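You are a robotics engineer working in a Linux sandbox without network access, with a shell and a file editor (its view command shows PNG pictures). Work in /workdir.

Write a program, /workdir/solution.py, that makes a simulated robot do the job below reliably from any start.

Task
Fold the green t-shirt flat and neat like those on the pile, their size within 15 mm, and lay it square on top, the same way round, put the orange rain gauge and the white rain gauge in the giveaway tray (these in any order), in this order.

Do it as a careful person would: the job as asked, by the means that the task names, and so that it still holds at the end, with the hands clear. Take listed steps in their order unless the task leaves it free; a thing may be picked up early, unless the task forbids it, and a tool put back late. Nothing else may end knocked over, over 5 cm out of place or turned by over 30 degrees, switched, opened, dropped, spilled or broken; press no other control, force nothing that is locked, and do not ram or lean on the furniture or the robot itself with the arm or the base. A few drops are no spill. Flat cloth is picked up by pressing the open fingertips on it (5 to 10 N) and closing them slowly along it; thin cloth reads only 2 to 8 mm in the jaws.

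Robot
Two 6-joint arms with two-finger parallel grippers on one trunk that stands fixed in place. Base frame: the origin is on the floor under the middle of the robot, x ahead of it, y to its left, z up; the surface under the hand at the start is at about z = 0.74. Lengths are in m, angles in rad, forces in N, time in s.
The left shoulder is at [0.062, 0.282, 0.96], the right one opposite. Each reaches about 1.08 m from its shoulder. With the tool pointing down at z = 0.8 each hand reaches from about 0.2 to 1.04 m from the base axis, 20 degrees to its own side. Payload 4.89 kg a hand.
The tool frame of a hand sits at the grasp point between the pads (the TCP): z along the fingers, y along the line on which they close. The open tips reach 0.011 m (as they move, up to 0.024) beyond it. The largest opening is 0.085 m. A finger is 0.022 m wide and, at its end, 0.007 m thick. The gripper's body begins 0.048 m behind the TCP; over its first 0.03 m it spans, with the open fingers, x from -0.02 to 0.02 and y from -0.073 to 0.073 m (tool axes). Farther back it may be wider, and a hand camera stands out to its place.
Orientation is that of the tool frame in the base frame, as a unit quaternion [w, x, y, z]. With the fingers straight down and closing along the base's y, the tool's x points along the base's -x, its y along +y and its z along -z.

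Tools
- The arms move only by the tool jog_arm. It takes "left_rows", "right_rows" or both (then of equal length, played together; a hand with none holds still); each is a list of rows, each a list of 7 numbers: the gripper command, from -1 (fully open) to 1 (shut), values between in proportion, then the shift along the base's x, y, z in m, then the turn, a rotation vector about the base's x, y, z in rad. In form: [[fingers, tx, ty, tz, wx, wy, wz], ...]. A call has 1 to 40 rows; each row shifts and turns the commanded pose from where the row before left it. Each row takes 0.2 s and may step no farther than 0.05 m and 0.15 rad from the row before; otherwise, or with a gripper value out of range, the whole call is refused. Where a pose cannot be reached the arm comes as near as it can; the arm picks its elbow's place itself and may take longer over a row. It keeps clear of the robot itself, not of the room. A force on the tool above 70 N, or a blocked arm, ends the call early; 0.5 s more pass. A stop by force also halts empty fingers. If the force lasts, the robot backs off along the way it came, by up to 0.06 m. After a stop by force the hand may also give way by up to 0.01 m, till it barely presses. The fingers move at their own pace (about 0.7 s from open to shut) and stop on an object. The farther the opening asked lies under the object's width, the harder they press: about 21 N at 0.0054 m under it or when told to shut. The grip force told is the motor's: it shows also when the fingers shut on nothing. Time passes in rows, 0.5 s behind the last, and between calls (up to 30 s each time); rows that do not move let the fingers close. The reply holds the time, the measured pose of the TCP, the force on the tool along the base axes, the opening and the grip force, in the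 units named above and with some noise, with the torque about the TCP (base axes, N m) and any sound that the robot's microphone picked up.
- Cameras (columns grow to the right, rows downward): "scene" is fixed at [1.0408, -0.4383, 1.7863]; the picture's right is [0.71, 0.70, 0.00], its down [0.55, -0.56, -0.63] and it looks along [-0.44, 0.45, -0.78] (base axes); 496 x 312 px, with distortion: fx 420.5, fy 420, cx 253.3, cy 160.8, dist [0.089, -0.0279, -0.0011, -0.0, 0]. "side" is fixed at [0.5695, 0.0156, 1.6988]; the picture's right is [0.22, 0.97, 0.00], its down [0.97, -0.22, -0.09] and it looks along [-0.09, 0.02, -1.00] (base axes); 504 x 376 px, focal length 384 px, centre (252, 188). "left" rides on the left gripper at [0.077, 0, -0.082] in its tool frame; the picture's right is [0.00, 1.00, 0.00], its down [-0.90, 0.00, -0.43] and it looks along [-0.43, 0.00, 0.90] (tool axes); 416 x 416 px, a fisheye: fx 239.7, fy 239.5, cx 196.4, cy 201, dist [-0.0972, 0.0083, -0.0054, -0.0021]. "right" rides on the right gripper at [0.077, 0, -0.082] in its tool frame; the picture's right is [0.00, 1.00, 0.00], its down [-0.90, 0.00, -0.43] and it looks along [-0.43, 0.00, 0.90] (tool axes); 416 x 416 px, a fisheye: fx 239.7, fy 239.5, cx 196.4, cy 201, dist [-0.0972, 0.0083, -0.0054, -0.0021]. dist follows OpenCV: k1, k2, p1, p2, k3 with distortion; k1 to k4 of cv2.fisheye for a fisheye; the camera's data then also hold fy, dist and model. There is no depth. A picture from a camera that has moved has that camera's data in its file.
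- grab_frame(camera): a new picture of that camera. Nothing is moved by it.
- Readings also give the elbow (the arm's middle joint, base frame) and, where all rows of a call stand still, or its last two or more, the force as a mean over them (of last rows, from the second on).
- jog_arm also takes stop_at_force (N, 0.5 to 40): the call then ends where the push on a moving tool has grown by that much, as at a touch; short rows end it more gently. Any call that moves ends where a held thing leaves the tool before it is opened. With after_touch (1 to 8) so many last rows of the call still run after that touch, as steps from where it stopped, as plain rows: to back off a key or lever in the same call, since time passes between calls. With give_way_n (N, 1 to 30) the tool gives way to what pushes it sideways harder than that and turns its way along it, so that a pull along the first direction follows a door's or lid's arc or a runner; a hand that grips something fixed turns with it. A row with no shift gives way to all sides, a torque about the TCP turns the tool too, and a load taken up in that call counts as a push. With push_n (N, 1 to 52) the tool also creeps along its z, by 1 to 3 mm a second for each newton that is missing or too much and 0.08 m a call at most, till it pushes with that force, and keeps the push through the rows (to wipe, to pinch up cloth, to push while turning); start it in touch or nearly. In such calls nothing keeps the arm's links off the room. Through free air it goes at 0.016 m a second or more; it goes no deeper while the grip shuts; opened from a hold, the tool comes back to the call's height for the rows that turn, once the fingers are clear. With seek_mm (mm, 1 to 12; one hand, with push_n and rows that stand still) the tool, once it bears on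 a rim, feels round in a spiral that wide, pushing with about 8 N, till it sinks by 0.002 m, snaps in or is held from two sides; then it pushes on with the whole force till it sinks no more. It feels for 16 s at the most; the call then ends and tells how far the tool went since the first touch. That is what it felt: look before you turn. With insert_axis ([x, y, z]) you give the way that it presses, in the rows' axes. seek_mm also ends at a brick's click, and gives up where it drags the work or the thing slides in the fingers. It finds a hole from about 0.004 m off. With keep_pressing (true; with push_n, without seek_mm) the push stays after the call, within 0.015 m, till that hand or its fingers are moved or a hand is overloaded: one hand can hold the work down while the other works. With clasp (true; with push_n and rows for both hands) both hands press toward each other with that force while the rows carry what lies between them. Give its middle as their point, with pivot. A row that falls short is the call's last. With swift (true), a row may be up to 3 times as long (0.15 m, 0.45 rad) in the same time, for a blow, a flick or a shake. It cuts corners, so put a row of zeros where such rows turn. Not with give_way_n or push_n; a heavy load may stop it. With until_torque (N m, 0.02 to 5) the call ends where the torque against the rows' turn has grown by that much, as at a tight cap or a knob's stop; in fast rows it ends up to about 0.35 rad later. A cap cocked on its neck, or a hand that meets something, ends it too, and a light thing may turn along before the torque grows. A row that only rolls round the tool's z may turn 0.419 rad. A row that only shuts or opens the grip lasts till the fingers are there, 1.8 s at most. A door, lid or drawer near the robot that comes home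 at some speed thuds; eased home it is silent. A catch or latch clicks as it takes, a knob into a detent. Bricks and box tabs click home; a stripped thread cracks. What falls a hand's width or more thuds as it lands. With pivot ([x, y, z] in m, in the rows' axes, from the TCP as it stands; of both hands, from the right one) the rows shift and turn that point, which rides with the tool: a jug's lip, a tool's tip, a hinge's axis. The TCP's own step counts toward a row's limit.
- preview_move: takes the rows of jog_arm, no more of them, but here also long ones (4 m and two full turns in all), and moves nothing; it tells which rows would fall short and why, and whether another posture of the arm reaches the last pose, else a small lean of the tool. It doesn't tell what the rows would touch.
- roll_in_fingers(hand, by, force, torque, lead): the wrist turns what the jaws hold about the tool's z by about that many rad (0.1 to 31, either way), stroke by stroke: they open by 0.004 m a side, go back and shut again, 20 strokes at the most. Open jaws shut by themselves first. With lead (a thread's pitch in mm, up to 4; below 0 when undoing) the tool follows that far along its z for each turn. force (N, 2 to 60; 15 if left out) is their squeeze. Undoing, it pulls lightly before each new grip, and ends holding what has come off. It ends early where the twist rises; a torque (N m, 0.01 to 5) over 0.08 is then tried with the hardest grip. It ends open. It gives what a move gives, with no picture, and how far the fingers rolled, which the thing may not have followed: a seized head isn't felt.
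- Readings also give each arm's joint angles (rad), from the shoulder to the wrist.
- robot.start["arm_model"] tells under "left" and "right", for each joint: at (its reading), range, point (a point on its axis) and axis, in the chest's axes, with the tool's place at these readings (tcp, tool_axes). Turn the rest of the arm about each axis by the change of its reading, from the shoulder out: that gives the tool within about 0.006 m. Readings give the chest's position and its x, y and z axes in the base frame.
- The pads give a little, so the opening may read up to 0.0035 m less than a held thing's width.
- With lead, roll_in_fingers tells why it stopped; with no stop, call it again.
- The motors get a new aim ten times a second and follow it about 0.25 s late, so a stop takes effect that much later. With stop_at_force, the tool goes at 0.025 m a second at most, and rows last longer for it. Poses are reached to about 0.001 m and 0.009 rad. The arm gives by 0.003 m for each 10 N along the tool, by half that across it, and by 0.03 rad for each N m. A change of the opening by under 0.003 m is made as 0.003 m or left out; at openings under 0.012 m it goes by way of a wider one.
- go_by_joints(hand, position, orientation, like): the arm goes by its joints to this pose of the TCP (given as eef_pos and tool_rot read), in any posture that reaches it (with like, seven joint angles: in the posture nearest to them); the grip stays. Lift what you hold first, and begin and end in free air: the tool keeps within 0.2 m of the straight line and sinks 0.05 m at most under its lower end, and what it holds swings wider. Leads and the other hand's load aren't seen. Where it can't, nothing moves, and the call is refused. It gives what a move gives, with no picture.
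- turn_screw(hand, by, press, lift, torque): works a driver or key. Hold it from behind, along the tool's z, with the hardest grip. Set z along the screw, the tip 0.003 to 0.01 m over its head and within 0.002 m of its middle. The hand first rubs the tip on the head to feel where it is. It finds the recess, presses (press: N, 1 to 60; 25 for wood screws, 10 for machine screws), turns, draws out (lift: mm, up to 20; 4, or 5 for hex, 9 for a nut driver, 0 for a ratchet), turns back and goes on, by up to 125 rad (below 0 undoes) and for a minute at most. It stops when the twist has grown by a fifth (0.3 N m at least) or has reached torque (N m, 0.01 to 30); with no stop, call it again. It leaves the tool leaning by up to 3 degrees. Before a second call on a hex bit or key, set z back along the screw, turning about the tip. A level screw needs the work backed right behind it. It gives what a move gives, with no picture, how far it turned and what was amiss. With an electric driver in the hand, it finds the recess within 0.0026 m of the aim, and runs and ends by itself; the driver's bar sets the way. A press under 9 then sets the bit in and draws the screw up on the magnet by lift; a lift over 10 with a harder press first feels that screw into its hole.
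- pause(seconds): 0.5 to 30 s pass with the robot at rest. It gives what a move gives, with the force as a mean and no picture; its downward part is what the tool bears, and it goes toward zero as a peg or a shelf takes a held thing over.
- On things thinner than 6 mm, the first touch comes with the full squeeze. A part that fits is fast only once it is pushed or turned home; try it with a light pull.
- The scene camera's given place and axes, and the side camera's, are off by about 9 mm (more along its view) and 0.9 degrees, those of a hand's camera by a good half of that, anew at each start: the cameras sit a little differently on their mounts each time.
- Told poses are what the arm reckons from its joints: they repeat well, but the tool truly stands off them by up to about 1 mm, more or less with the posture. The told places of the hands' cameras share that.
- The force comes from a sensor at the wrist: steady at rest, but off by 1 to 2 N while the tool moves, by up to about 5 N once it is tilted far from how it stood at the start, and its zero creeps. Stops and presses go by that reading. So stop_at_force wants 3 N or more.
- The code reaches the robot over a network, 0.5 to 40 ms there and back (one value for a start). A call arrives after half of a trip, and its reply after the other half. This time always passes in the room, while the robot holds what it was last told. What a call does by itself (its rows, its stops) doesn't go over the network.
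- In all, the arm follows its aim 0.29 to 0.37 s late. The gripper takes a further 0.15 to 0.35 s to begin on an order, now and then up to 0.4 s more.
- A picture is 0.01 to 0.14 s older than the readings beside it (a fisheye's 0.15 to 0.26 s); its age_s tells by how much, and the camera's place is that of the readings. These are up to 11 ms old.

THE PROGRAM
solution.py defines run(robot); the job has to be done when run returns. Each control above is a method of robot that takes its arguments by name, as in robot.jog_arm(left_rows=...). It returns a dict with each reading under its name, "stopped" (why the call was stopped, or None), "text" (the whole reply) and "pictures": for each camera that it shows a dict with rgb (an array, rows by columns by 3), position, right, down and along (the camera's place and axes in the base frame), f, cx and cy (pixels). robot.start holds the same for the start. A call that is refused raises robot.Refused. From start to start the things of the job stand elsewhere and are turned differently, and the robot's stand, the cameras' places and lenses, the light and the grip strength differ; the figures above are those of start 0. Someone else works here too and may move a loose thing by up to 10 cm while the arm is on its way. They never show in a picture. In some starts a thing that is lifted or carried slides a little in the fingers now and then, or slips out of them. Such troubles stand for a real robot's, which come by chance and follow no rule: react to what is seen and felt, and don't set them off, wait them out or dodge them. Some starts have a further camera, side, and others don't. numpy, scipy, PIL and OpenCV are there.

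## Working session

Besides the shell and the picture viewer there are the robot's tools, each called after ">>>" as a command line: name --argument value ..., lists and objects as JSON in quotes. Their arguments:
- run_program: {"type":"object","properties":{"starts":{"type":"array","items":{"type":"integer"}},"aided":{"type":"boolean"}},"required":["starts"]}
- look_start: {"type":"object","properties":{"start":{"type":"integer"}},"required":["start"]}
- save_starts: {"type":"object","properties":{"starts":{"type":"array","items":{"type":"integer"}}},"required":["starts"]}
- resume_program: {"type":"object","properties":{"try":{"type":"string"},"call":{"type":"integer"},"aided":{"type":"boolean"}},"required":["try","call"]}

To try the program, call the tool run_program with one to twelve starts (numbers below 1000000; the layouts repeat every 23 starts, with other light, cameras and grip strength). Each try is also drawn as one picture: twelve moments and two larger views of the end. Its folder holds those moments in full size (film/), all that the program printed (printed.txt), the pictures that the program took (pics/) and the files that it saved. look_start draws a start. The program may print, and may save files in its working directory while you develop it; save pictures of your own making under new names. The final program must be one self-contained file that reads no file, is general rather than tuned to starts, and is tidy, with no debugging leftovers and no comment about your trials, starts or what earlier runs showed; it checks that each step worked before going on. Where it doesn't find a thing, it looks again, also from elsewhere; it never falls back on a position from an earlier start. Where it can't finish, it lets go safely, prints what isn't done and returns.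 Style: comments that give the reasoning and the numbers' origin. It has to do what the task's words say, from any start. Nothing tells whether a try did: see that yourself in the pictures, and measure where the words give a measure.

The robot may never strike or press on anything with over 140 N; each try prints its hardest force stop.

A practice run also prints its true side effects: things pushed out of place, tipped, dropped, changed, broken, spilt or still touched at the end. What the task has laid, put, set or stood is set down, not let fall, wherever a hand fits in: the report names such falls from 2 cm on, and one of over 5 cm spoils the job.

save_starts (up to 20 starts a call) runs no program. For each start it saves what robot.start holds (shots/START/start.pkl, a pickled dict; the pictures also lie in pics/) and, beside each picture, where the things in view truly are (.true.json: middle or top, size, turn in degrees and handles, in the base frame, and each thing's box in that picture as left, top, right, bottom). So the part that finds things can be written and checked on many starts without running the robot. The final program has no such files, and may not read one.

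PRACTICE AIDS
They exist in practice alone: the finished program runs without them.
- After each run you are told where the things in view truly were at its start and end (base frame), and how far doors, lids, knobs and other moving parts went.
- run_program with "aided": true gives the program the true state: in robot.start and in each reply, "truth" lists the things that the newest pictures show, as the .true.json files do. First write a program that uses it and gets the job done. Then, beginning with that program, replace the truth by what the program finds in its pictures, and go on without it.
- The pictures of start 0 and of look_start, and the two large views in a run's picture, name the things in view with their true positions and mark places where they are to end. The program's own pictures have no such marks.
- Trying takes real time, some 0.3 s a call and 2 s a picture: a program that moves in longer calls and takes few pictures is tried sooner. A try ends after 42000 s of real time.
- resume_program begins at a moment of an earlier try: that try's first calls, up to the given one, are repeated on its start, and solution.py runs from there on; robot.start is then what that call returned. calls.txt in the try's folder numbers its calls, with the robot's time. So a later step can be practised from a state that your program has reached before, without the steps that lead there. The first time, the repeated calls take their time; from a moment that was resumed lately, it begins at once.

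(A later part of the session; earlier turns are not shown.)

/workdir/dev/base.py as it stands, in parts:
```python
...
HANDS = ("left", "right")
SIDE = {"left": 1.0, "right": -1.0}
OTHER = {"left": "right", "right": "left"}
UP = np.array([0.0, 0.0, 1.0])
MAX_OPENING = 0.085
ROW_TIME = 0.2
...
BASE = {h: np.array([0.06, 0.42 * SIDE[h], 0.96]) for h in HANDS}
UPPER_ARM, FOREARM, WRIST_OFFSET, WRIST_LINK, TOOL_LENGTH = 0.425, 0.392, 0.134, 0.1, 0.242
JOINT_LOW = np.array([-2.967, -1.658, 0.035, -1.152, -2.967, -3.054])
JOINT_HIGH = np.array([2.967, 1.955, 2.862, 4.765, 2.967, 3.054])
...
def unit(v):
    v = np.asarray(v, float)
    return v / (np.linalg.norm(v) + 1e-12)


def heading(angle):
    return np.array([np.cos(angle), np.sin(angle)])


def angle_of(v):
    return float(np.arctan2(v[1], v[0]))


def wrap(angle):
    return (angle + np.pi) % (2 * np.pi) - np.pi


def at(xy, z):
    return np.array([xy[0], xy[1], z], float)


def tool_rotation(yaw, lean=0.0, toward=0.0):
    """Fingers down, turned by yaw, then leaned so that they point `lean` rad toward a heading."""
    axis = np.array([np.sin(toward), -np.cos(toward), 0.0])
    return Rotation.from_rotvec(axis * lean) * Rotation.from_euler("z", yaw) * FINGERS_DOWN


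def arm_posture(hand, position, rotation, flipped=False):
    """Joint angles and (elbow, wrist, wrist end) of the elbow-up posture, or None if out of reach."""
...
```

```bash
cd /workdir; cat >> dev/base.py <<'E'


def pose(position, yaw=0.0, lean=(0.0, 0.0)):
    """A tool pose as six numbers: place, yaw (not wrapped) and the lean as a horizontal vector."""
    return np.array([*position, yaw, *lean], float)


def rotation_of(p):
    return tool_rotation(p[3], np.hypot(p[4], p[5]), angle_of(p[4:]))


def shifted(p, dx=0.0, dy=0.0, dz=0.0):
    return p + np.array([dx, dy, dz, 0, 0, 0])


def outward(hand, xy):
    """Heading of the arm's plane when its tool is over xy."""
    d = np.asarray(xy[:2]) - BASE[hand][:2]
    return angle_of(d) + SIDE[hand] * np.arcsin(WRIST_OFFSET / max(np.linalg.norm(d), 0.2))


def reachable(hand, p, bend=0.3):
    found = arm_posture(hand, p[:3], rotation_of(p))
    if found is None:
        return False
    q = found[0]
    return bool(q[2] > bend and np.all(q > JOINT_LOW + 0.06) and np.all(q < JOINT_HIGH - 0.06)
                and abs(p[3] - outward(hand, p)) < 3.2)


def leaned(hand, position, yaw, most=1.6):
    """The pose with the least outward lean that the arm reaches."""
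    for lean in np.arange(0, most, 0.04):
        p = pose(position, yaw, lean * heading(outward(hand, position)))
        if reachable(hand, p):
            return p
    return None


def project(cam, points):
    d = np.asarray(points, float) - cam["position"]
    x, y, z = d @ cam["right"], d @ cam["down"], d @ cam["along"]
    k = cam.get("dist", np.zeros(5))
    if cam.get("model") == "fisheye":
        r = np.hypot(x, y) + 1e-12
        t = np.arctan2(r, z)
        ok, t2 = t < 1.0, t * t
        scale = t * (1 + t2 * (k[0] + t2 * (k[1] + t2 * (k[2] + t2 * k[3])))) / r
        u, v = x * scale, y * scale
    else:
        u, v = x / np.maximum(z, 1e-3), y / np.maximum(z, 1e-3)
        r2 = u * u + v * v
        ok, scale = (z > 0.05) & (r2 < 1.5), 1 + r2 * (k[0] + r2 * (k[1] + r2 * k[4]))
        u, v = (u * scale + 2 * k[2] * u * v + k[3] * (r2 + 2 * u * u),
                v * scale + k[2] * (r2 + 2 * v * v) + 2 * k[3] * u * v)
    return np.stack([np.where(ok, cam["cx"] + cam["f"] * u, -9),
                     np.where(ok, cam["cy"] + cam.get("fy", cam["f"]) * v, -9)], -1)


class Grid:
    """A raster on the table, drawn as the robot sees it: ahead is up, left is left."""

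    def __init__(self, x0, x1, y0, y1, step):
        self.corner, self.step = np.array([x1, y1]), step
        self.shape = (int(round((x1 - x0) / step)), int(round((y1 - y0) / step)))
        self.xy = self.corner - step * np.moveaxis(np.indices(self.shape), 0, -1)

    def pixel(self, xy):
        return ((self.corner - np.asarray(xy)[..., :2]) / self.step)[..., ::-1]

    def place(self, pixel):
        return self.corner - self.step * np.asarray(pixel, float)[..., ::-1]

    def view(self, cam, z, image=None):
        uv = project(cam, np.dstack([self.xy, np.full(self.shape, z)])).astype(np.float32)
        return cv2.remap(cam["rgb"] if image is None else image, uv[..., 0], uv[..., 1], cv2.INTER_LINEAR)


def green(rgb):
    r, g, b = np.moveaxis(rgb.astype(np.float32), -1, 0)
    return (g > 1.5 * b + 4) & (g > 1.05 * r)


class Arms:
    def __init__(self, robot):
        self.robot, self.state = robot, robot.start
        self.opening = {h: robot.start[h + "_grip_width"] for h in HANDS}
        self.yaw = {h: 0.0 for h in HANDS}
        self.verbose = True

    def rotation(self, hand):
        w, x, y, z = self.state[hand + "_tool_rot"]
        return Rotation.from_quat([x, y, z, w])

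    def pose(self, hand):
        rotation = self.rotation(hand)
        z = rotation.apply(UP)
        lean = np.arccos(np.clip(-z[2], -1, 1)) * unit(z[:2])
        upright = tool_rotation(0, np.linalg.norm(lean), angle_of(lean))
        yaw = -(upright.inv() * rotation).as_rotvec()[2]
        joints = self.state[hand + "_joint angles"]
        near = SIDE[hand] * (joints[6] - joints[0])
        return pose(self.state[hand + "_eef_pos"], near + wrap(yaw - near), lean)

    def width(self, hand):
        return self.state[hand + "_grip_width"]

    def force(self, hand):
        return np.array(self.state[hand + "_wrist_force"])

    def jog(self, rows, **options):
        t, c = time.time(), self.state["clock"]
        self.state = self.robot.jog_arm(**{h + "_rows": np.array(r).tolist() for h, r in rows.items()}, **options)
        if self.verbose:
            print("  jog t=%.1f (%.1f, real %.0f)" % (self.state["clock"], self.state["clock"] - c, time.time() - t),
                  *["%s %s F%s w%.4f" % (h[0], self.pose(h).round(3), self.force(h), self.width(h)) for h in rows],
                  (self.state["stopped"] or "")[:90], flush=True)
        return self.state["stopped"]

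    def move(self, *steps, speed=0.24, **options):
        """Steps are dicts: a pose under a hand's name, an opening under "left_grip" or "right_grip",
        and "speed" or a least "time". Returns the reason of a stop, or None."""
        hands = [h for h in HANDS if any(h in s or h + "_grip" in s for s in steps)]
        now = {h: self.pose(h) for h in hands}
        opening = dict(self.opening)
        rows, asked = {h: [] for h in hands}, []
        stretch = 3 if options.get("swift") else 1
        for step in steps:
            goal = {h: step.get(h, now[h]) for h in hands}
            pace = min(step.get("speed", speed) * ROW_TIME, 0.049 * stretch)
            count = max([1, step.get("time", 0) / ROW_TIME - 1e-6]
                        + [np.linalg.norm((goal[h] - now[h])[:3]) / pace for h in hands]
                        + [np.linalg.norm((goal[h] - now[h])[3:]) / (0.14 * stretch) for h in hands])
            count = int(np.ceil(count))
            before = dict(opening)
            for i in range(count):
                for h in hands:
                    a, b = (now[h] + (goal[h] - now[h]) * k / count for k in (i, i + 1))
                    target = step.get(h + "_grip", before[h])
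                    opening[h] = before[h] + (target - before[h]) * (i + 1) / count if step.get("ramp") else target
                    turn = (rotation_of(b) * rotation_of(a).inv()).as_rotvec()
                    rows[h].append([np.clip(1 - 2 * opening[h] / MAX_OPENING, -1, 1), *(b - a)[:3], *turn])
                asked.append(dict(opening))
            now = goal
        for first in range(0, len(asked), 40):
            self.opening = asked[min(first + 40, len(asked)) - 1]
            stopped = self.jog({h: rows[h][first:first + 40] for h in hands}, **options)
            if stopped:
                return stopped
        return None

    def picture(self, camera):
        reply = self.robot.grab_frame(camera=camera)
        self.truth = reply.get("truth")
        cam = dict(reply["pictures"][camera])
        for key in ("position", "right", "down", "along"):
            cam[key] = np.array(cam[key], float)
        return cam
E
cat > dev/xutil.py <<'E'
import os,pickle
from base import *
np.set_printoptions(precision=3,suppress=True,linewidth=220)
Z=0.74
def start_no(): return int(os.getcwd().split('start')[-1].split('_')[0])
def thing(T,name):
    t=[t for t in T if t['name']==name and 'centre' in t]
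    return max(t,key=lambda t:t['centre'][2]) if t else None
def shirt(a,tag=''):
    t=thing(a.truth,'green t-shirt')
    if t: print('SHIRT',tag,'open',t['lies_open'],'own',t['own_corners'],'neck',t['neck'],'top',t['top_z'],{k:v for k,v in t.items() if k not in('name','centre','corners','own_corners','neck','top_z','lies_open','box')},flush=True)
    return t
cnt=[0]
def save(tag,rgb):
    cnt[0]+=1; cv2.imwrite('v%02d_%s.png'%(cnt[0],tag),rgb[:,:,::-1])
def survey(a):
    T=list(a.robot.start['truth'])
    a.move({'right':pose([0.68,-0.45,1.2]),'left':pose([0.68,0.25,1.2])})
    for h in HANDS: a.picture(h); T+=a.truth
    return T
EDGE={0:(.4,.6),1:(.3,.5),2:(.55,.45),3:(.4,.5),4:(.4,.5),5:(.6,.55),6:(.25,.55),7:(.3,.5),8:(.2,.5),9:(.35,.55),10:(.2,.8),11:(.4,.6),12:(.45,.45),13:(.4,.6),14:(.25,.45),15:(.4,.6),16:(.25,.65),17:(.25,.45),18:(.25,.65),19:(.65,.45),20:(.6,.8),21:(.35,.55),22:(.55,.45)}
def carry(a,h,src,dst,z,y0,y1,w):
    p,q=leaned(h,at(src,z),y0),leaned(h,at(dst,z),y1)
    if p[4:].any() or q[4:].any():
        l=max(p[4:],q[4:],key=np.linalg.norm); p[4:]=l; q[4:]=l
    a.move({h:shifted(p,dz=0.15),h+'_grip':w},{h:shifted(p,dz=0.03)},{h:p,'speed':0.1})
    a.move({h+'_grip':0,'time':0.2})
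    a.move({h:shifted(p,dz=0.13)},{h:shifted(q,dz=0.13)},{h:shifted(q,dz=0.02)},{h:shifted(q,dz=0.001),'speed':0.05})
    a.move({h+'_grip':w,'time':0.4},{h:shifted(q,dz=0.15)})
def clear(a,T):
    near,left=EDGE[start_no()%23]
    for i,n in enumerate(('orange rain gauge','white rain gauge')):
        carry(a,'left',thing(T,n)['centre'],(near+0.30+0.1*i,left-0.05),0.82,0,0,0.07)
    t=thing(T,'giveaway tray'); y=wrap(2*np.radians(t['yaw']+90))/2   # long side along y when y=0
    n=heading(y); g=np.array(t['centre'][:2])-0.062*n
    carry(a,'left',g,(near+0.11,left-0.08+0.062),0.78,y-np.pi/2,-np.pi,0.03) if False else carry(a,'left',g,(near+0.11,left-0.075-0.062),0.785,y+np.pi/2,np.pi,0.03) if False else carry(a,'left',g,(near+0.11,left-0.075+0.062),0.785,y+np.pi/2,0,0.03)
def tipz(w): return 0.024-0.013*(w/0.085)**2.5
def pinch(a,P,w=0.04,push=7,rows=4):
    """P: hand-> pose with z = surface"""
    a.move({**{h:shifted(p,dz=0.09) for h,p in P.items()},**{h+'_grip':w for h in P}},{h:shifted(p,dz=tipz(w)+0.012) for h,p in P.items()})
    a.move({**{h+'_grip':w for h in P},'time':0.8},push_n=push)
    a.move({**{h+'_grip':0 for h in P},'time':0.2*rows,'ramp':True},push_n=push)
E
cat > solution.py <<'E'
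import sys; sys.path.insert(0,'/workdir/dev')
from xutil import *
def run(robot):
    a=Arms(robot); S=start_no(); near,left=EDGE[S%23]
    T=survey(a); clear(a,T)
    pile=np.array(thing(T,'folded green t-shirt')['centre'][:2]); c=np.array(thing(T,'green t-shirt')['centre'])
    G=Grid(near-0.1,near+0.8,-0.7,0.5,0.002); X=near+0.27; Y=(pile[1]+0.16+left-0.2)/2
    def top(h,tag):
        cam=a.picture(h); shirt(a,tag); v=G.view(cam,Z+0.004); save(tag,v)
        m=green(v)&(np.linalg.norm(G.xy-pile,axis=-1)>0.22)
        return cv2.morphologyEx(m.astype('u1'),cv2.MORPH_OPEN,np.ones((3,3)))>0
    def side(tag):
        for n in ('scene','side'): save(tag+n,a.picture(n)['rgb'])
        shirt(a,tag)
    a.move({'left':pose([X,0.4,1.05]),'right':pose(at(c,0.88)),'right_grip':0.085},{'right':pose(at(c,0.79)),'speed':0.15})
    a.move({'right_grip':0,'time':0.2})
    h='right'
    for k in range(3):
        o=OTHER[h]; s=SIDE[h]; H=[1.3,1.5,1.5][k]
        hi=leaned(h,at((X,Y-s*0.15),H),0); p=a.pose(h)
        away=pose([X-0.05,Y-s*0.55,1.0])
        a.move({h:shifted(p,dz=0.2),o:away},{h:hi})
        a.move({h:hi,'time':1.0}); side('hang%d'%k)
        cam=a.picture(o)
        a.move({h:pose([X,Y+s*0.35,H-0.5]),'speed':0.2})
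        a.move({o:pose([X+0.05,Y-s*0.15,1.1])})
        m=top(o,'tail%d'%k); P=G.xy[m]; tip=P[np.argmax(-s*P[:,1])]
        Q=P[np.linalg.norm(P-tip,axis=1)<0.05]; d=unit(Q.mean(0)-tip); g=tip+0.015*d
        yaw=wrap(2*(angle_of(d)+np.pi/2))/2
        if S>30: yaw=wrap(2*angle_of(d))/2; g=tip+0.025*d
        print('tip',tip,d,yaw)
        pinch(a,{o:pose(at(g,Z),yaw)},w=0.05); save('pinch',a.picture(o)['rgb'])
        if k<2:
            a.move({h+'_grip':0.06,'time':0.4})
            h=o
    A={q:leaned(q,at((X,Y+SIDE[q]*0.25),1.3),0) for q in HANDS}
    a.move({o:shifted(a.pose(o),dz=0.2)},A); side('both')
    for k in range(5):
        r=a.move({q:shifted(a.pose(q),dy=SIDE[q]*0.02) for q in HANDS},speed=0.1)
        if r or abs(a.force('left')[1])>4: break
    side('taut')
    P={q:a.pose(q) for q in HANDS}
    a.move({q:pose([X+0.2,P[q][1],1.15]) for q in HANDS},{q:pose([X-0.2,P[q][1],Z+0.04]) for q in HANDS})
    a.move({'left_grip':0.05,'right_grip':0.05,'time':0.4},{'left':pose([X,0.45,1.1]),'right':pose([X,P['right'][1],1.0])},{'right':pose([X+0.05,Y,1.25])})
    top('right','end')
E
```

```text
(no output)
```

>>> run_program --starts '[12,3,9,35,49,55]' --aided true

```text
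start 12: the program crashed; ended at 25 s after 11 calls; force stops 0; side effects: none; picture: runs/007_start12/film.png
truly, at the start (base frame, m): green t-shirt middle [0.75, -0.275, 0.766], its own corners (two of the hem, then the upper outer ends) [[0.702, -0.309, 0.746], [0.717, -0.258, 0.742], [0.767, -0.305, 0.741], [0.717, -0.133, 0.747]], the middle of its top edge [0.781, -0.229, 0.742], 20% lying open; orange rain gauge middle [0.811, 0.266, 0.788], turned 112.0 degrees; giveaway tray top [0.607, 0.152, 0.744], turned -80.0 degrees; white rain gauge middle [0.776, -0.007, 0.788], turned 111.0 degrees
truly, at the end (base frame, m): green t-shirt middle [0.75, -0.275, 0.766], its own corners (two of the hem, then the upper outer ends) [[0.702, -0.309, 0.746], [0.717, -0.258, 0.742], [0.767, -0.305, 0.741], [0.717, -0.133, 0.747]], the middle of its top edge [0.781, -0.229, 0.742], 20% lying open; orange rain gauge middle [0.886, 0.205, 0.788], turned 112.0 degrees; giveaway tray top [0.607, 0.152, 0.744], turned -80.0 degrees; white rain gauge middle [0.85, 0.401, 0.788], turned 108.0 degrees; brochure box middle [1.095, 0.22, 0.785], turned -86.0 degrees; giveaway tray middle [0.607, 0.152, 0.76], turned -80.0 degrees
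  jog t=2.8 (2.8, real 2) l [ 0.68   0.25   1.2    0.    -0.004  0.002] F[0.1 0.4 0.2] w0.0851 r [ 0.679 -0.45   1.2    0.     0.002  0.   ] F[ 1.   0.6 -0.6] w0.0851 
  jog t=5.7 (2.9, real 2) l [0.811 0.266 0.82  0.    0.    0.   ] F[ 0.3 -0.2  0.3] w0.0704 
  jog t=7.3 (1.6, real 1) l [ 0.811  0.266  0.82   0.     0.002 -0.002] F[ 0.   0.3 -0.2] w0.0000 
  jog t=10.3 (3.0, real 2) l [ 0.75   0.4    0.821  0.     0.002 -0.002] F[0.1 0.4 0.6] w0.0000 
  jog t=12.9 (2.6, real 1) l [ 0.749  0.4    0.97   0.     0.002 -0.002] F[ 0.6 -0.1 -0.3] w0.0707 
  jog t=16.4 (3.5, real 2) l [ 0.776 -0.007  0.82   0.002 -0.     0.002] F[0.3 0.  0.1] w0.0707 
  jog t=18.4 (2.0, real 2) l [ 0.777 -0.007  0.819  0.002 -0.     0.002] F[0.  0.5 0.3] w0.0397 
  jog t=22.4 (4.0, real 4) l [0.85  0.4   0.821 0.002 0.002 0.002] F[ 0.2  0.7 -0.4] w0.0397 
  jog t=24.7 (2.3, real 1) l [ 0.85   0.4    0.97  -0.008 -0.006  0.   ] F[ 0.1  0.3 -0.1] w0.0704 
Traceback (most recent call last):
  File "solution.py", line 5, in run
    T=survey(a); clear(a,T)
                 ~~~~~^^^^^
  File "/workdir/dev/xutil.py", line 34, in clear
    t=thing(T,'giveaway tray'); y=wrap(2*np.radians(t['yaw']+90))/2   # long side along y when y=0
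                                                    ~^^^^^^^
TypeError: 'NoneType' object is not subscriptable

start 3: the program crashed; ended at 39 s after 15 calls; force stops 0; side effects: none; picture: runs/007_start3/film.png
truly, at the start (base frame, m): green t-shirt middle [0.64, -0.207, 0.766], its own corners (two of the hem, then the upper outer ends) [[0.592, -0.243, 0.746], [0.606, -0.191, 0.742], [0.658, -0.236, 0.741], [0.601, -0.066, 0.747]], the middle of its top edge [0.669, -0.159, 0.742], 20% lying open; orange rain gauge middle [0.77, 0.05, 0.788], turned -114.0 degrees; giveaway tray top [0.524, 0.135, 0.744], turned -73.0 degrees; white rain gauge middle [0.667, 0.138, 0.788], turned 42.0 degrees; giveaway tray middle [0.524, 0.135, 0.76], turned -73.0 degrees
truly, at the end (base frame, m): green t-shirt middle [0.64, -0.207, 0.766], its own corners (two of the hem, then the upper outer ends) [[0.592, -0.243, 0.746], [0.606, -0.191, 0.742], [0.658, -0.236, 0.741], [0.601, -0.066, 0.747]], the middle of its top edge [0.669, -0.159, 0.742], 20% lying open; orange rain gauge middle [0.699, 0.45, 0.788], turned -114.0 degrees; giveaway tray top [0.51, 0.424, 0.744], turned -180.0 degrees; white rain gauge middle [0.801, 0.451, 0.788], turned 41.0 degrees; giveaway tray middle [0.51, 0.424, 0.76], turned -180.0 degrees
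  jog t=2.1 (2.1, real 1) l [0.68 0.25 1.2  0.   0.   0.  ] F[-0.2 -0.5 -0.4] w0.0853 r [ 0.68  -0.451  1.2    0.    -0.002  0.002] F[-0.2 -0.5 -0.4] w0.0853 
  jog t=5.2 (3.1, real 2) l [0.77 0.05 0.82 0.   0.   0.  ] F[-0.2 -0.1  0.1] w0.0704 
  jog t=7.4 (2.2, real 2) l [0.77  0.05  0.821 0.    0.    0.   ] F[-0.2 -0.2  0.4] w0.0405 
  jog t=11.5 (4.1, real 4) l [0.7   0.45  0.821 0.    0.    0.   ] F[-0.3 -0.6  0.8] w0.0405 
  jog t=13.8 (2.3, real 2) l [0.7   0.45  0.97  0.    0.002 0.   ] F[-0.7  0.2 -0.3] w0.0700 
  jog t=16.9 (3.1, real 2) l [ 0.666  0.138  0.82   0.    -0.006 -0.002] F[0.  0.1 0.4] w0.0700 
  jog t=18.3 (1.4, real 1) l [ 0.666  0.138  0.82   0.    -0.006 -0.002] F[-0.2 -0.2  0.2] w0.0405 
  jog t=22.2 (3.9, real 4) l [0.8   0.45  0.821 0.    0.002 0.002] F[ 0.   0.  -0.2] w0.0405 
  jog t=24.7 (2.5, real 2) l [0.8   0.45  0.97  0.    0.002 0.002] F[-0.1 -0.1 -0.6] w0.0704 
  jog t=29.2 (4.5, real 2) l [ 0.465  0.116  0.785  1.867  0.004 -0.001] F[0.1 0.2 0.2] w0.0303 
  jog t=30.7 (1.5, real 1) l [ 0.465  0.116  0.785  1.867  0.004 -0.001] F[0.1 0.2 0.3] w0.0027 
  jog t=35.8 (5.1, real 5) l [0.509 0.487 0.789 0.002 0.002 0.   ] F[-1.7 -0.7  6. ] w0.0027 
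  jog t=39.1 (3.3, real 2) l [0.509 0.487 0.932 0.004 0.002 0.002] F[-0.3  0.1 -0.4] w0.0299 
Traceback (most recent call last):
  File "solution.py", line 6, in run
    pile=np.array(thing(T,'folded green t-shirt')['centre'][:2]); c=np.array(thing(T,'green t-shirt')['centre'])
                  ~~~~~~~~~~~~~~~~~~~~~~~~~~~~~~~^^^^^^^^^^
TypeError: 'NoneType' object is not subscriptable

start 9: the program crashed; ended at 35 s after 15 calls; force stops 0; side effects: none; picture: runs/007_start9/film.png
truly, at the start (base frame, m): green t-shirt middle [0.645, -0.23, 0.766], its own corners (two of the hem, then the upper outer ends) [[0.587, -0.245, 0.746], [0.619, -0.202, 0.742], [0.65, -0.264, 0.741], [0.663, -0.085, 0.747]], the middle of its top edge [0.689, -0.197, 0.742], 20% lying open; orange rain gauge middle [0.72, 0.089, 0.788], turned 66.0 degrees; giveaway tray top [0.486, 0.093, 0.744], turned -119.0 degrees; white rain gauge middle [0.527, 0.25, 0.788], turned 171.0 degrees; giveaway tray middle [0.486, 0.093, 0.76], turned -119.0 degrees
truly, at the end (base frame, m): green t-shirt middle [0.645, -0.23, 0.766], its own corners (two of the hem, then the upper outer ends) [[0.587, -0.245, 0.746], [0.619, -0.202, 0.742], [0.65, -0.264, 0.741], [0.663, -0.085, 0.747]], the middle of its top edge [0.689, -0.197, 0.742], 20% lying open; orange rain gauge middle [0.65, 0.501, 0.788], turned 67.0 degrees; giveaway tray top [0.461, 0.474, 0.744], turned 180.0 degrees; white rain gauge middle [0.75, 0.5, 0.788], turned 171.0 degrees; giveaway tray middle [0.461, 0.474, 0.76], turned 180.0 degrees
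  jog t=1.9 (1.9, real 1) l [ 0.68   0.251  1.2   -0.002  0.     0.   ] F[-0.2 -0.1  0.3] w0.0852 r [ 0.68  -0.45   1.2   -0.002  0.     0.002] F[ 0.  -0.1 -0.2] w0.0852 
  jog t=4.7 (2.8, real 2) l [ 0.721  0.088  0.82  -0.002  0.     0.   ] F[-0.3 -0.1  0.3] w0.0704 
  jog t=6.4 (1.7, real 1) l [ 0.72   0.088  0.82  -0.002  0.     0.   ] F[0.1 0.2 0.6] w0.0404 
  jog t=10.4 (4.0, real 4) l [ 0.65   0.501  0.821 -0.002  0.     0.   ] F[ 0.2 -0.5 -0.2] w0.0404 
  jog t=12.8 (2.4, real 1) l [0.65  0.5   0.97  0.006 0.    0.   ] F[ 0.   0.4 -0.6] w0.0700 
  jog t=15.7 (2.9, real 2) l [ 0.528  0.25   0.819  0.    -0.002 -0.002] F[-0.3 -0.3  0.6] w0.0700 
  jog t=17.8 (2.1, real 2) l [ 0.528  0.25   0.82   0.     0.    -0.002] F[-0.3 -0.2  0.8] w0.0408 
  jog t=21.4 (3.6, real 4) l [ 0.75   0.5    0.821 -0.     0.    -0.002] F[-0.2 -0.2 -0.1] w0.0408 
  jog t=23.8 (2.4, real 2) l [0.75  0.5   0.97  0.    0.    0.008] F[ 0.1 -0.1 -0.2] w0.0704 
  jog t=27.7 (3.9, real 2) l [ 0.432  0.122  0.785  1.066 -0.003  0.001] F[-0.2  0.   0.2] w0.0304 
  jog t=29.1 (1.4, real 1) l [ 0.432  0.122  0.785  1.066  0.001 -0.006] F[-0.3 -0.1  0.1] w0.0028 
  jog t=33.1 (4.0, real 4) l [ 0.46   0.537  0.786 -0.002  0.     0.002] F[-0.5  0.1 -0.3] w0.0028 
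  jog t=35.4 (2.3, real 1) l [ 0.46   0.537  0.935 -0.002  0.002  0.002] F[-0.4 -0.2 -0.1] w0.0300 
Traceback (most recent call last):
  File "solution.py", line 6, in run
    pile=np.array(thing(T,'folded green t-shirt')['centre'][:2]); c=np.array(thing(T,'green t-shirt')['centre'])
                  ~~~~~~~~~~~~~~~~~~~~~~~~~~~~~~~^^^^^^^^^^
TypeError: 'NoneType' object is not subscriptable

start 35: the program crashed; ended at 38 s after 15 calls; force stops 0; side effects: none; picture: runs/007_start35/film.png
truly, at the start (base frame, m): green t-shirt middle [0.75, -0.275, 0.766], its own corners (two of the hem, then the upper outer ends) [[0.702, -0.309, 0.746], [0.717, -0.258, 0.742], [0.767, -0.305, 0.741], [0.717, -0.133, 0.747]], the middle of its top edge [0.781, -0.229, 0.742], 20% lying open; orange rain gauge middle [0.811, 0.266, 0.788], turned 112.0 degrees; giveaway tray top [0.607, 0.152, 0.744], turned -80.0 degrees; white rain gauge middle [0.776, -0.007, 0.788], turned 111.0 degrees; giveaway tray middle [0.607, 0.152, 0.76], turned -80.0 degrees
truly, at the end (base frame, m): green t-shirt middle [0.75, -0.275, 0.766], its own corners (two of the hem, then the upper outer ends) [[0.702, -0.309, 0.746], [0.717, -0.258, 0.742], [0.767, -0.305, 0.741], [0.717, -0.133, 0.747]], the middle of its top edge [0.781, -0.229, 0.742], 20% lying open; orange rain gauge middle [0.75, 0.4, 0.788], turned 110.0 degrees; giveaway tray top [0.559, 0.374, 0.744], turned -180.0 degrees; white rain gauge middle [0.851, 0.4, 0.788], turned 108.0 degrees; giveaway tray middle [0.559, 0.374, 0.76], turned -180.0 degrees
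  jog t=1.9 (1.9, real 1) l [ 0.68   0.25   1.2   -0.     0.002  0.   ] F[-0.7  0.1 -0.4] w0.0851 r [ 0.68  -0.45   1.2    0.    -0.002  0.   ] F[ 0.   0.1 -0.3] w0.0851 
  jog t=4.8 (2.9, real 2) l [0.811 0.266 0.82  0.    0.    0.   ] F[-0.5 -0.4  0.3] w0.0703 
  jog t=7.0 (2.2, real 2) l [0.811 0.267 0.82  0.    0.    0.   ] F[-0.6 -0.3  0.4] w0.0399 
  jog t=10.1 (3.1, real 3) l [ 0.751  0.4    0.821 -0.     0.     0.   ] F[-0.4 -0.2 -0.6] w0.0399 
  jog t=12.6 (2.5, real 2) l [0.75 0.4  0.97 0.   0.   0.  ] F[-0.7  0.2 -0.6] w0.0703 
  jog t=16.1 (3.5, real 2) l [ 0.775 -0.007  0.82  -0.     0.     0.   ] F[-0.7  0.1 -0.3] w0.0703 
  jog t=18.2 (2.1, real 2) l [ 0.775 -0.007  0.819  0.     0.     0.   ] F[-0.7  0.  -0.1] w0.0396 
  jog t=22.3 (4.1, real 5) l [0.85  0.4   0.821 0.    0.    0.   ] F[-1.  -0.5 -0.2] w0.0396 
  jog t=24.8 (2.5, real 2) l [ 0.85  0.4   0.97 -0.    0.    0.  ] F[-0.1  0.1 -0.2] w0.0703 
  jog t=29.1 (4.3, real 2) l [0.546 0.141 0.785 1.739 0.003 0.   ] F[-0.6 -0.2 -0.3] w0.0304 
  jog t=30.6 (1.5, real 1) l [0.546 0.141 0.785 1.742 0.003 0.   ] F[-0.8 -0.2 -0.1] w0.0026 
  jog t=35.5 (4.9, real 5) l [ 0.56   0.438  0.786  0.002 -0.002  0.002] F[-0.3  0.1 -0.9] w0.0026 
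  jog t=37.8 (2.3, real 1) l [ 0.56   0.437  0.935  0.004 -0.     0.002] F[-0.8  0.1 -0.5] w0.0300 
Traceback (most recent call last):
  File "solution.py", line 6, in run
    pile=np.array(thing(T,'folded green t-shirt')['centre'][:2]); c=np.array(thing(T,'green t-shirt')['centre'])
                  ~~~~~~~~~~~~~~~~~~~~~~~~~~~~~~~^^^^^^^^^^
TypeError: 'NoneType' object is not subscriptable

start 49: the program crashed; ended at 37 s after 15 calls; force stops 0; side effects: none; picture: runs/007_start49/film.png
truly, at the start (base frame, m): green t-shirt middle [0.64, -0.207, 0.766], its own corners (two of the hem, then the upper outer ends) [[0.592, -0.243, 0.746], [0.606, -0.191, 0.742], [0.658, -0.236, 0.741], [0.601, -0.066, 0.747]], the middle of its top edge [0.669, -0.159, 0.742], 20% lying open; orange rain gauge middle [0.77, 0.05, 0.788], turned -114.0 degrees; giveaway tray top [0.524, 0.135, 0.744], turned -73.0 degrees; white rain gauge middle [0.667, 0.138, 0.788], turned 42.0 degrees; giveaway tray middle [0.524, 0.135, 0.76], turned -73.0 degrees
truly, at the end (base frame, m): green t-shirt middle [0.64, -0.207, 0.766], its own corners (two of the hem, then the upper outer ends) [[0.592, -0.243, 0.746], [0.606, -0.191, 0.742], [0.658, -0.236, 0.741], [0.601, -0.066, 0.747]], the middle of its top edge [0.669, -0.159, 0.742], 20% lying open; orange rain gauge middle [0.699, 0.449, 0.788], turned -113.0 degrees; giveaway tray top [0.51, 0.423, 0.744], turned 180.0 degrees; white rain gauge middle [0.801, 0.45, 0.788], turned 41.0 degrees; giveaway tray middle [0.51, 0.423, 0.76], turned 180.0 degrees
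  jog t=1.8 (1.8, real 1) l [ 0.68   0.25   1.2   -0.002 -0.002 -0.002] F[ 0.2  0.2 -0.8] w0.0852 r [ 0.68  -0.45   1.201 -0.002  0.     0.002] F[-0.7 -0.6 -0.5] w0.0852 
  jog t=4.9 (3.1, real 2) l [ 0.77   0.05   0.82  -0.002 -0.002  0.   ] F[ 0.5 -0.1  0.1] w0.0703 
  jog t=6.3 (1.4, real 1) l [ 0.77   0.05   0.82  -0.002  0.002 -0.   ] F[ 0.5  0.  -0.3] w0.0404 
  jog t=10.3 (4.0, real 4) l [ 0.7    0.449  0.82   0.008 -0.     0.002] F[ 0.4 -0.1 -0.8] w0.0404 
  jog t=12.7 (2.4, real 1) l [ 0.7    0.45   0.971 -0.002  0.     0.002] F[ 0.5 -0.3 -1.1] w0.0701 
  jog t=15.7 (3.0, real 2) l [ 0.666  0.138  0.82  -0.002  0.     0.   ] F[0.2 0.  0. ] w0.0701 
  jog t=17.8 (2.1, real 2) l [ 0.666  0.138  0.82  -0.002  0.     0.   ] F[ 0.5  0.  -0.2] w0.0404 
  jog t=21.6 (3.8, real 4) l [ 0.8    0.45   0.82  -0.002  0.002 -0.   ] F[ 0.6 -0.3 -0.7] w0.0404 
  jog t=23.8 (2.2, real 1) l [ 0.8    0.45   0.97  -0.002  0.002 -0.   ] F[ 0.3 -0.3 -0.4] w0.0701 
  jog t=28.2 (4.4, real 2) l [ 0.465  0.117  0.785  1.872  0.004 -0.005] F[ 0.  -0.1 -0.7] w0.0300 
  jog t=29.6 (1.4, real 1) l [ 0.465  0.117  0.786  1.872  0.004 -0.005] F[-0.2 -0.3  0. ] w0.0029 
  jog t=34.6 (5.0, real 5) l [ 0.51   0.486  0.786 -0.002 -0.002  0.   ] F[0.5 0.1 0.3] w0.0029 
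  jog t=36.9 (2.3, real 1) l [0.51  0.487 0.935 0.006 0.004 0.002] F[ 0.4 -0.1 -0.4] w0.0300 
Traceback (most recent call last):
  File "solution.py", line 6, in run
    pile=np.array(thing(T,'folded green t-shirt')['centre'][:2]); c=np.array(thing(T,'green t-shirt')['centre'])
                  ~~~~~~~~~~~~~~~~~~~~~~~~~~~~~~~^^^^^^^^^^
TypeError: 'NoneType' object is not subscriptable

start 55: the program crashed; ended at 36 s after 15 calls; force stops 0; side effects: none; picture: runs/007_start55/film.png
truly, at the start (base frame, m): green t-shirt middle [0.645, -0.23, 0.766], its own corners (two of the hem, then the upper outer ends) [[0.587, -0.245, 0.746], [0.619, -0.202, 0.742], [0.65, -0.264, 0.741], [0.663, -0.085, 0.747]], the middle of its top edge [0.689, -0.197, 0.742], 20% lying open; orange rain gauge middle [0.72, 0.089, 0.788], turned 66.0 degrees; giveaway tray top [0.486, 0.093, 0.744], turned -119.0 degrees; white rain gauge middle [0.527, 0.25, 0.788], turned 171.0 degrees; giveaway tray middle [0.486, 0.093, 0.76], turned -119.0 degrees; brochure box middle [0.995, 0.32, 0.785], turned -86.0 degrees
truly, at the end (base frame, m): green t-shirt middle [0.645, -0.23, 0.766], its own corners (two of the hem, then the upper outer ends) [[0.587, -0.245, 0.746], [0.619, -0.202, 0.742], [0.65, -0.264, 0.741], [0.663, -0.085, 0.747]], the middle of its top edge [0.689, -0.197, 0.742], 20% lying open; orange rain gauge middle [0.651, 0.501, 0.788], turned 66.0 degrees; giveaway tray top [0.46, 0.473, 0.744], turned -180.0 degrees; white rain gauge middle [0.75, 0.5, 0.788], turned 171.0 degrees; giveaway tray middle [0.46, 0.473, 0.76], turned -180.0 degrees
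  jog t=1.9 (1.9, real 1) l [0.68  0.25  1.199 0.    0.    0.002] F[-0.3 -0.5 -0.3] w0.0851 r [ 0.68  -0.45   1.2   -0.     0.     0.002] F[-0.3  0.3  0.4] w0.0851 
  jog t=4.8 (2.9, real 2) l [ 0.72   0.089  0.821 -0.002 -0.    -0.002] F[-0.3  0.   0. ] w0.0703 
  jog t=6.8 (2.0, real 2) l [ 0.72   0.089  0.821 -0.002 -0.    -0.002] F[-0.2 -0.7  0.2] w0.0403 
  jog t=10.9 (4.1, real 4) l [ 0.65   0.501  0.821 -0.002  0.002 -0.004] F[ 0.1 -1.   0.4] w0.0403 
  jog t=13.2 (2.3, real 1) l [ 0.649  0.5    0.97   0.006 -0.002  0.006] F[-0.3 -0.4 -0.3] w0.0699 
  jog t=16.0 (2.8, real 2) l [ 0.528  0.25   0.82   0.     0.    -0.002] F[-0.5 -0.6  0.3] w0.0699 
  jog t=18.3 (2.3, real 2) l [ 0.528  0.25   0.82   0.     0.002 -0.002] F[-0.5 -0.3  0.3] w0.0407 
  jog t=22.0 (3.7, real 4) l [ 0.751  0.5    0.821 -0.002 -0.004 -0.002] F[-0.2 -0.3 -0.9] w0.0407 
  jog t=24.2 (2.2, real 1) l [ 0.75   0.5    0.97  -0.002  0.     0.   ] F[-0.9 -1.2 -0.3] w0.0703 
  jog t=28.1 (3.9, real 2) l [ 0.431  0.123  0.785  1.071 -0.     0.004] F[-0.5 -0.8 -0.1] w0.0303 
  jog t=29.5 (1.4, real 1) l [ 0.431  0.124  0.785  1.068 -0.     0.004] F[-0.3 -0.6  0.2] w0.0030 
  jog t=33.6 (4.1, real 4) l [ 0.46   0.536  0.786  0.    -0.006 -0.002] F[-0.3 -0.9 -0.7] w0.0030 
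  jog t=36.0 (2.4, real 1) l [0.46  0.537 0.935 0.002 0.002 0.002] F[-1.  -0.5 -0.5] w0.0300 
Traceback (most recent call last):
  File "solution.py", line 6, in run
    pile=np.array(thing(T,'folded green t-shirt')['centre'][:2]); c=np.array(thing(T,'green t-shirt')['centre'])
                  ~~~~~~~~~~~~~~~~~~~~~~~~~~~~~~~^^^^^^^^^^
TypeError: 'NoneType' object is not subscriptable
```

```bash
cd /workdir; python3 - <<'E'
import pickle,glob,json
L={}
for s in range(23):
    T=[]
    for f in glob.glob(f'runs/00[56]_start{s}/out.pkl'):
        for r in pickle.load(open(f,'rb')): T+=r['truth']
    for k in (s,s+23):
        for f in glob.glob(f'shots/{k}/pics/*.true.json'): T+=json.load(open(f))['things']
    if not any(t['name']=='giveaway tray' and 'centre' in t for t in T):
        t=[t for t in T if t['name']=='giveaway tray'][0]; T.append({'name':'giveaway tray','centre':t['top'],'yaw':t['yaw']})
    if s==20: T.append({'name':'folded green t-shirt','centre':[0.93,-0.37,0.792],'yaw':-97})
    L[s]=T
pickle.dump(L,open('dev/layouts.pkl','wb'))
E
python3 - <<'E'
import re
s=open('/workdir/dev/xutil.py').read()
s=s.replace("    for h in HANDS: a.picture(h); T+=a.truth\n    return T","    return pickle.load(open('/workdir/dev/layouts.pkl','rb'))[start_no()%23]")
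s=s.replace("    T=list(a.robot.start['truth'])\n","")
s=s.replace("Z=0.74\n","Z=0.74\nimport sys\ndef logto(): sys.stdout=open('log.txt','w',buffering=1)\n")
s=re.sub(r"    carry\(a,'left',g,\(near\+0.11,left-0.08.*\n","    carry(a,'left',g,(near+0.11,left-0.075+0.062),0.785,y+np.pi/2,0,0.03)\n",s)
s=s.replace("""        carry(a,'left',thing(T,n)['centre'],(near+0.30+0.1*i,left-0.05),0.82,0,0,0.07)""","""        c=thing(T,n)['centre']
        for k in range(3):
            if carry(a,'left',c,(near+0.30+0.1*i,left-0.05),0.82,0,0,0.07): break
            a.picture('left'); c=(thing(a.truth,n) or thing(T,n))['centre']""")
s=s.replace("""    a.move({h+'_grip':0,'time':0.2})
    a.move({h:shifted(p,dz=0.13)}""","""    a.move({h+'_grip':0,'time':0.2})
    if a.width(h)<0.001: a.move({h+'_grip':w},{h:shifted(p,dz=0.25)}); return False
    a.move({h:shifted(p,dz=0.13)}""").replace("{h:shifted(q,dz=0.15)})\n","{h:shifted(q,dz=0.15)}); return True\n")
open('/workdir/dev/xutil.py','w').write(s)
s=open('/workdir/solution.py').read().replace("    a=Arms(robot);","    logto(); a=Arms(robot);")
open('/workdir/solution.py','w').write(s)
E
```

```text
(no output)
```

>>> run_program --starts '[12,3,9,35,49,55]' --aided true

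```text
start 12: the program crashed; ended at 64 s after 28 calls; force stops 0; side effects: show tee is still touched; picture: runs/008_start12/film.png
truly, at the start (base frame, m): green t-shirt middle [0.75, -0.275, 0.766], its own corners (two of the hem, then the upper outer ends) [[0.702, -0.309, 0.746], [0.717, -0.258, 0.742], [0.767, -0.305, 0.741], [0.717, -0.133, 0.747]], the middle of its top edge [0.781, -0.229, 0.742], 20% lying open; orange rain gauge middle [0.811, 0.266, 0.788], turned 112.0 degrees; giveaway tray top [0.607, 0.152, 0.744], turned -80.0 degrees; white rain gauge middle [0.776, -0.007, 0.788], turned 111.0 degrees
truly, at the end (base frame, m): green t-shirt middle [0.731, -0.485, 0.763], its own corners (two of the hem, then the upper outer ends) [[0.611, -0.348, 0.75], [0.73, -0.421, 0.742], [0.799, -0.432, 0.741], [0.721, -0.367, 0.746]], the middle of its top edge [0.767, -0.459, 0.763], 20% lying open; orange rain gauge middle [0.75, 0.401, 0.788], turned 111.0 degrees; giveaway tray top [0.56, 0.375, 0.744], turned 180.0 degrees; white rain gauge middle [0.851, 0.4, 0.788], turned 109.0 degrees; folded green t-shirt middle [0.633, -0.773, 0.771], turned -89.0 degrees; folded green t-shirt middle [0.627, -0.779, 0.792], turned -90.0 degrees; folded green t-shirt middle [0.625, -0.781, 0.75], turned -92.0 degrees
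Traceback (most recent call last):
  File "solution.py", line 22, in run
    a.move({h:shifted(p,dz=0.2),o:away},{h:hi})
    ~~~~~~^^^^^^^^^^^^^^^^^^^^^^^^^^^^^^^^^^^^^
  File "/workdir/dev/base.py", line 203, in move
    + [np.linalg.norm((goal[h] - now[h])[:3]) / pace for h in hands]
                       ~~~~~~~~^~~~~~~~
TypeError: unsupported operand type(s) for -: 'NoneType' and 'float'

start 3: the program ran to its end; ended at 137 s after 66 calls; force stops 0; side effects: none; picture: runs/008_start3/film.png
truly, at the start (base frame, m): green t-shirt middle [0.64, -0.207, 0.766], its own corners (two of the hem, then the upper outer ends) [[0.592, -0.243, 0.746], [0.606, -0.191, 0.742], [0.658, -0.236, 0.741], [0.601, -0.066, 0.747]], the middle of its top edge [0.669, -0.159, 0.742], 20% lying open; orange rain gauge middle [0.77, 0.05, 0.788], turned -114.0 degrees; giveaway tray top [0.524, 0.135, 0.744], turned -73.0 degrees; white rain gauge middle [0.667, 0.138, 0.788], turned 42.0 degrees; giveaway tray middle [0.524, 0.135, 0.76], turned -73.0 degrees
truly, at the end (base frame, m): green t-shirt middle [0.826, 0.249, 0.77], its own corners (two of the hem, then the upper outer ends) [[0.757, 0.274, 0.746], [0.79, 0.268, 0.741], [0.814, 0.253, 0.741], [0.937, 0.247, 0.741]], the middle of its top edge [0.902, 0.239, 0.743], 20% lying open; orange rain gauge middle [0.733, 0.403, 0.762], turned -177.0 degrees; giveaway tray top [0.509, 0.423, 0.744], turned -180.0 degrees; white rain gauge middle [0.799, 0.451, 0.788], turned 41.0 degrees; giveaway tray middle [0.509, 0.423, 0.76], turned -180.0 degrees

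start 9: the program ran to its end; ended at 136 s after 62 calls; force stops 0; side effects: none; picture: runs/008_start9/film.png
truly, at the start (base frame, m): green t-shirt middle [0.645, -0.23, 0.766], its own corners (two of the hem, then the upper outer ends) [[0.587, -0.245, 0.746], [0.619, -0.202, 0.742], [0.65, -0.264, 0.741], [0.663, -0.085, 0.747]], the middle of its top edge [0.689, -0.197, 0.742], 20% lying open; orange rain gauge middle [0.72, 0.089, 0.788], turned 66.0 degrees; giveaway tray top [0.486, 0.093, 0.744], turned -119.0 degrees; white rain gauge middle [0.527, 0.25, 0.788], turned 171.0 degrees; giveaway tray middle [0.486, 0.093, 0.76], turned -119.0 degrees
truly, at the end (base frame, m): green t-shirt middle [0.462, -0.141, 0.748], its own corners (two of the hem, then the upper outer ends) [[0.404, 0.154, 0.742], [0.591, -0.03, 0.742], [0.483, -0.376, 0.741], [0.629, -0.051, 0.75]], the middle of its top edge [0.516, -0.314, 0.743], 50% lying open; orange rain gauge middle [0.651, 0.5, 0.788], turned 67.0 degrees; giveaway tray top [0.461, 0.474, 0.744], turned 180.0 degrees; white rain gauge middle [0.75, 0.5, 0.788], turned 171.0 degrees; giveaway tray middle [0.461, 0.474, 0.76], turned 180.0 degrees

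start 35: the program crashed; ended at 65 s after 28 calls; force stops 0; side effects: show tee is still touched; picture: runs/008_start35/film.png
truly, at the start (base frame, m): green t-shirt middle [0.75, -0.275, 0.766], its own corners (two of the hem, then the upper outer ends) [[0.702, -0.309, 0.746], [0.717, -0.258, 0.742], [0.767, -0.305, 0.741], [0.717, -0.133, 0.747]], the middle of its top edge [0.781, -0.229, 0.742], 20% lying open; orange rain gauge middle [0.811, 0.266, 0.788], turned 112.0 degrees; giveaway tray top [0.607, 0.152, 0.744], turned -80.0 degrees; white rain gauge middle [0.776, -0.007, 0.788], turned 111.0 degrees; giveaway tray middle [0.607, 0.152, 0.76], turned -80.0 degrees
truly, at the end (base frame, m): green t-shirt middle [0.73, -0.486, 0.763], its own corners (two of the hem, then the upper outer ends) [[0.625, -0.354, 0.751], [0.727, -0.425, 0.742], [0.801, -0.435, 0.741], [0.715, -0.371, 0.744]], the middle of its top edge [0.762, -0.459, 0.765], 20% lying open; orange rain gauge middle [0.75, 0.399, 0.788], turned 109.0 degrees; giveaway tray top [0.56, 0.374, 0.744], turned -180.0 degrees; white rain gauge middle [0.849, 0.4, 0.788], turned 109.0 degrees; folded green t-shirt middle [0.633, -0.773, 0.771], turned -89.0 degrees; folded green t-shirt middle [0.627, -0.779, 0.792], turned -90.0 degrees; folded green t-shirt middle [0.625, -0.781, 0.75], turned -92.0 degrees
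Traceback (most recent call last):
  File "solution.py", line 22, in run
    a.move({h:shifted(p,dz=0.2),o:away},{h:hi})
    ~~~~~~^^^^^^^^^^^^^^^^^^^^^^^^^^^^^^^^^^^^^
  File "/workdir/dev/base.py", line 203, in move
    + [np.linalg.norm((goal[h] - now[h])[:3]) / pace for h in hands]
                       ~~~~~~~~^~~~~~~~
TypeError: unsupported operand type(s) for -: 'NoneType' and 'float'

start 49: the program ran to its end; ended at 133 s after 66 calls; force stops 0; side effects: none; picture: runs/008_start49/film.png
truly, at the start (base frame, m): green t-shirt middle [0.64, -0.207, 0.766], its own corners (two of the hem, then the upper outer ends) [[0.592, -0.243, 0.746], [0.606, -0.191, 0.742], [0.658, -0.236, 0.741], [0.601, -0.066, 0.747]], the middle of its top edge [0.669, -0.159, 0.742], 20% lying open; orange rain gauge middle [0.77, 0.05, 0.788], turned -114.0 degrees; giveaway tray top [0.524, 0.135, 0.744], turned -73.0 degrees; white rain gauge middle [0.667, 0.138, 0.788], turned 42.0 degrees; giveaway tray middle [0.524, 0.135, 0.76], turned -73.0 degrees
truly, at the end (base frame, m): green t-shirt middle [0.795, -0.435, 0.756], its own corners (two of the hem, then the upper outer ends) [[0.78, -0.137, 0.757], [0.783, -0.405, 0.745], [0.744, -0.556, 0.778], [0.775, -0.319, 0.741]], the middle of its top edge [0.758, -0.579, 0.742], 29% lying open; orange rain gauge middle [0.7, 0.45, 0.788], turned -112.0 degrees; giveaway tray top [0.51, 0.424, 0.744], turned 180.0 degrees; white rain gauge middle [0.8, 0.45, 0.788], turned 42.0 degrees; giveaway tray middle [0.51, 0.424, 0.76], turned 180.0 degrees

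start 55: the program ran to its end; ended at 147 s after 62 calls; force stops 0; side effects: none; picture: runs/008_start55/film.png
truly, at the start (base frame, m): green t-shirt middle [0.645, -0.23, 0.766], its own corners (two of the hem, then the upper outer ends) [[0.587, -0.245, 0.746], [0.619, -0.202, 0.742], [0.65, -0.264, 0.741], [0.663, -0.085, 0.747]], the middle of its top edge [0.689, -0.197, 0.742], 20% lying open; orange rain gauge middle [0.72, 0.089, 0.788], turned 66.0 degrees; giveaway tray top [0.486, 0.093, 0.744], turned -119.0 degrees; white rain gauge middle [0.527, 0.25, 0.788], turned 171.0 degrees; giveaway tray middle [0.486, 0.093, 0.76], turned -119.0 degrees; brochure box middle [0.995, 0.32, 0.785], turned -86.0 degrees
truly, at the end (base frame, m): green t-shirt middle [0.431, 0.073, 0.755], its own corners (two of the hem, then the upper outer ends) [[0.609, -0.005, 0.744], [0.351, -0.141, 0.74], [0.357, 0.127, 0.754], [0.413, 0.232, 0.745]], the middle of its top edge [0.493, 0.126, 0.778], 40% lying open; orange rain gauge middle [0.649, 0.501, 0.788], turned 67.0 degrees; giveaway tray top [0.46, 0.474, 0.744], turned -180.0 degrees; white rain gauge middle [0.751, 0.5, 0.788], turned 171.0 degrees; giveaway tray middle [0.46, 0.474, 0.76], turned -180.0 degrees
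```

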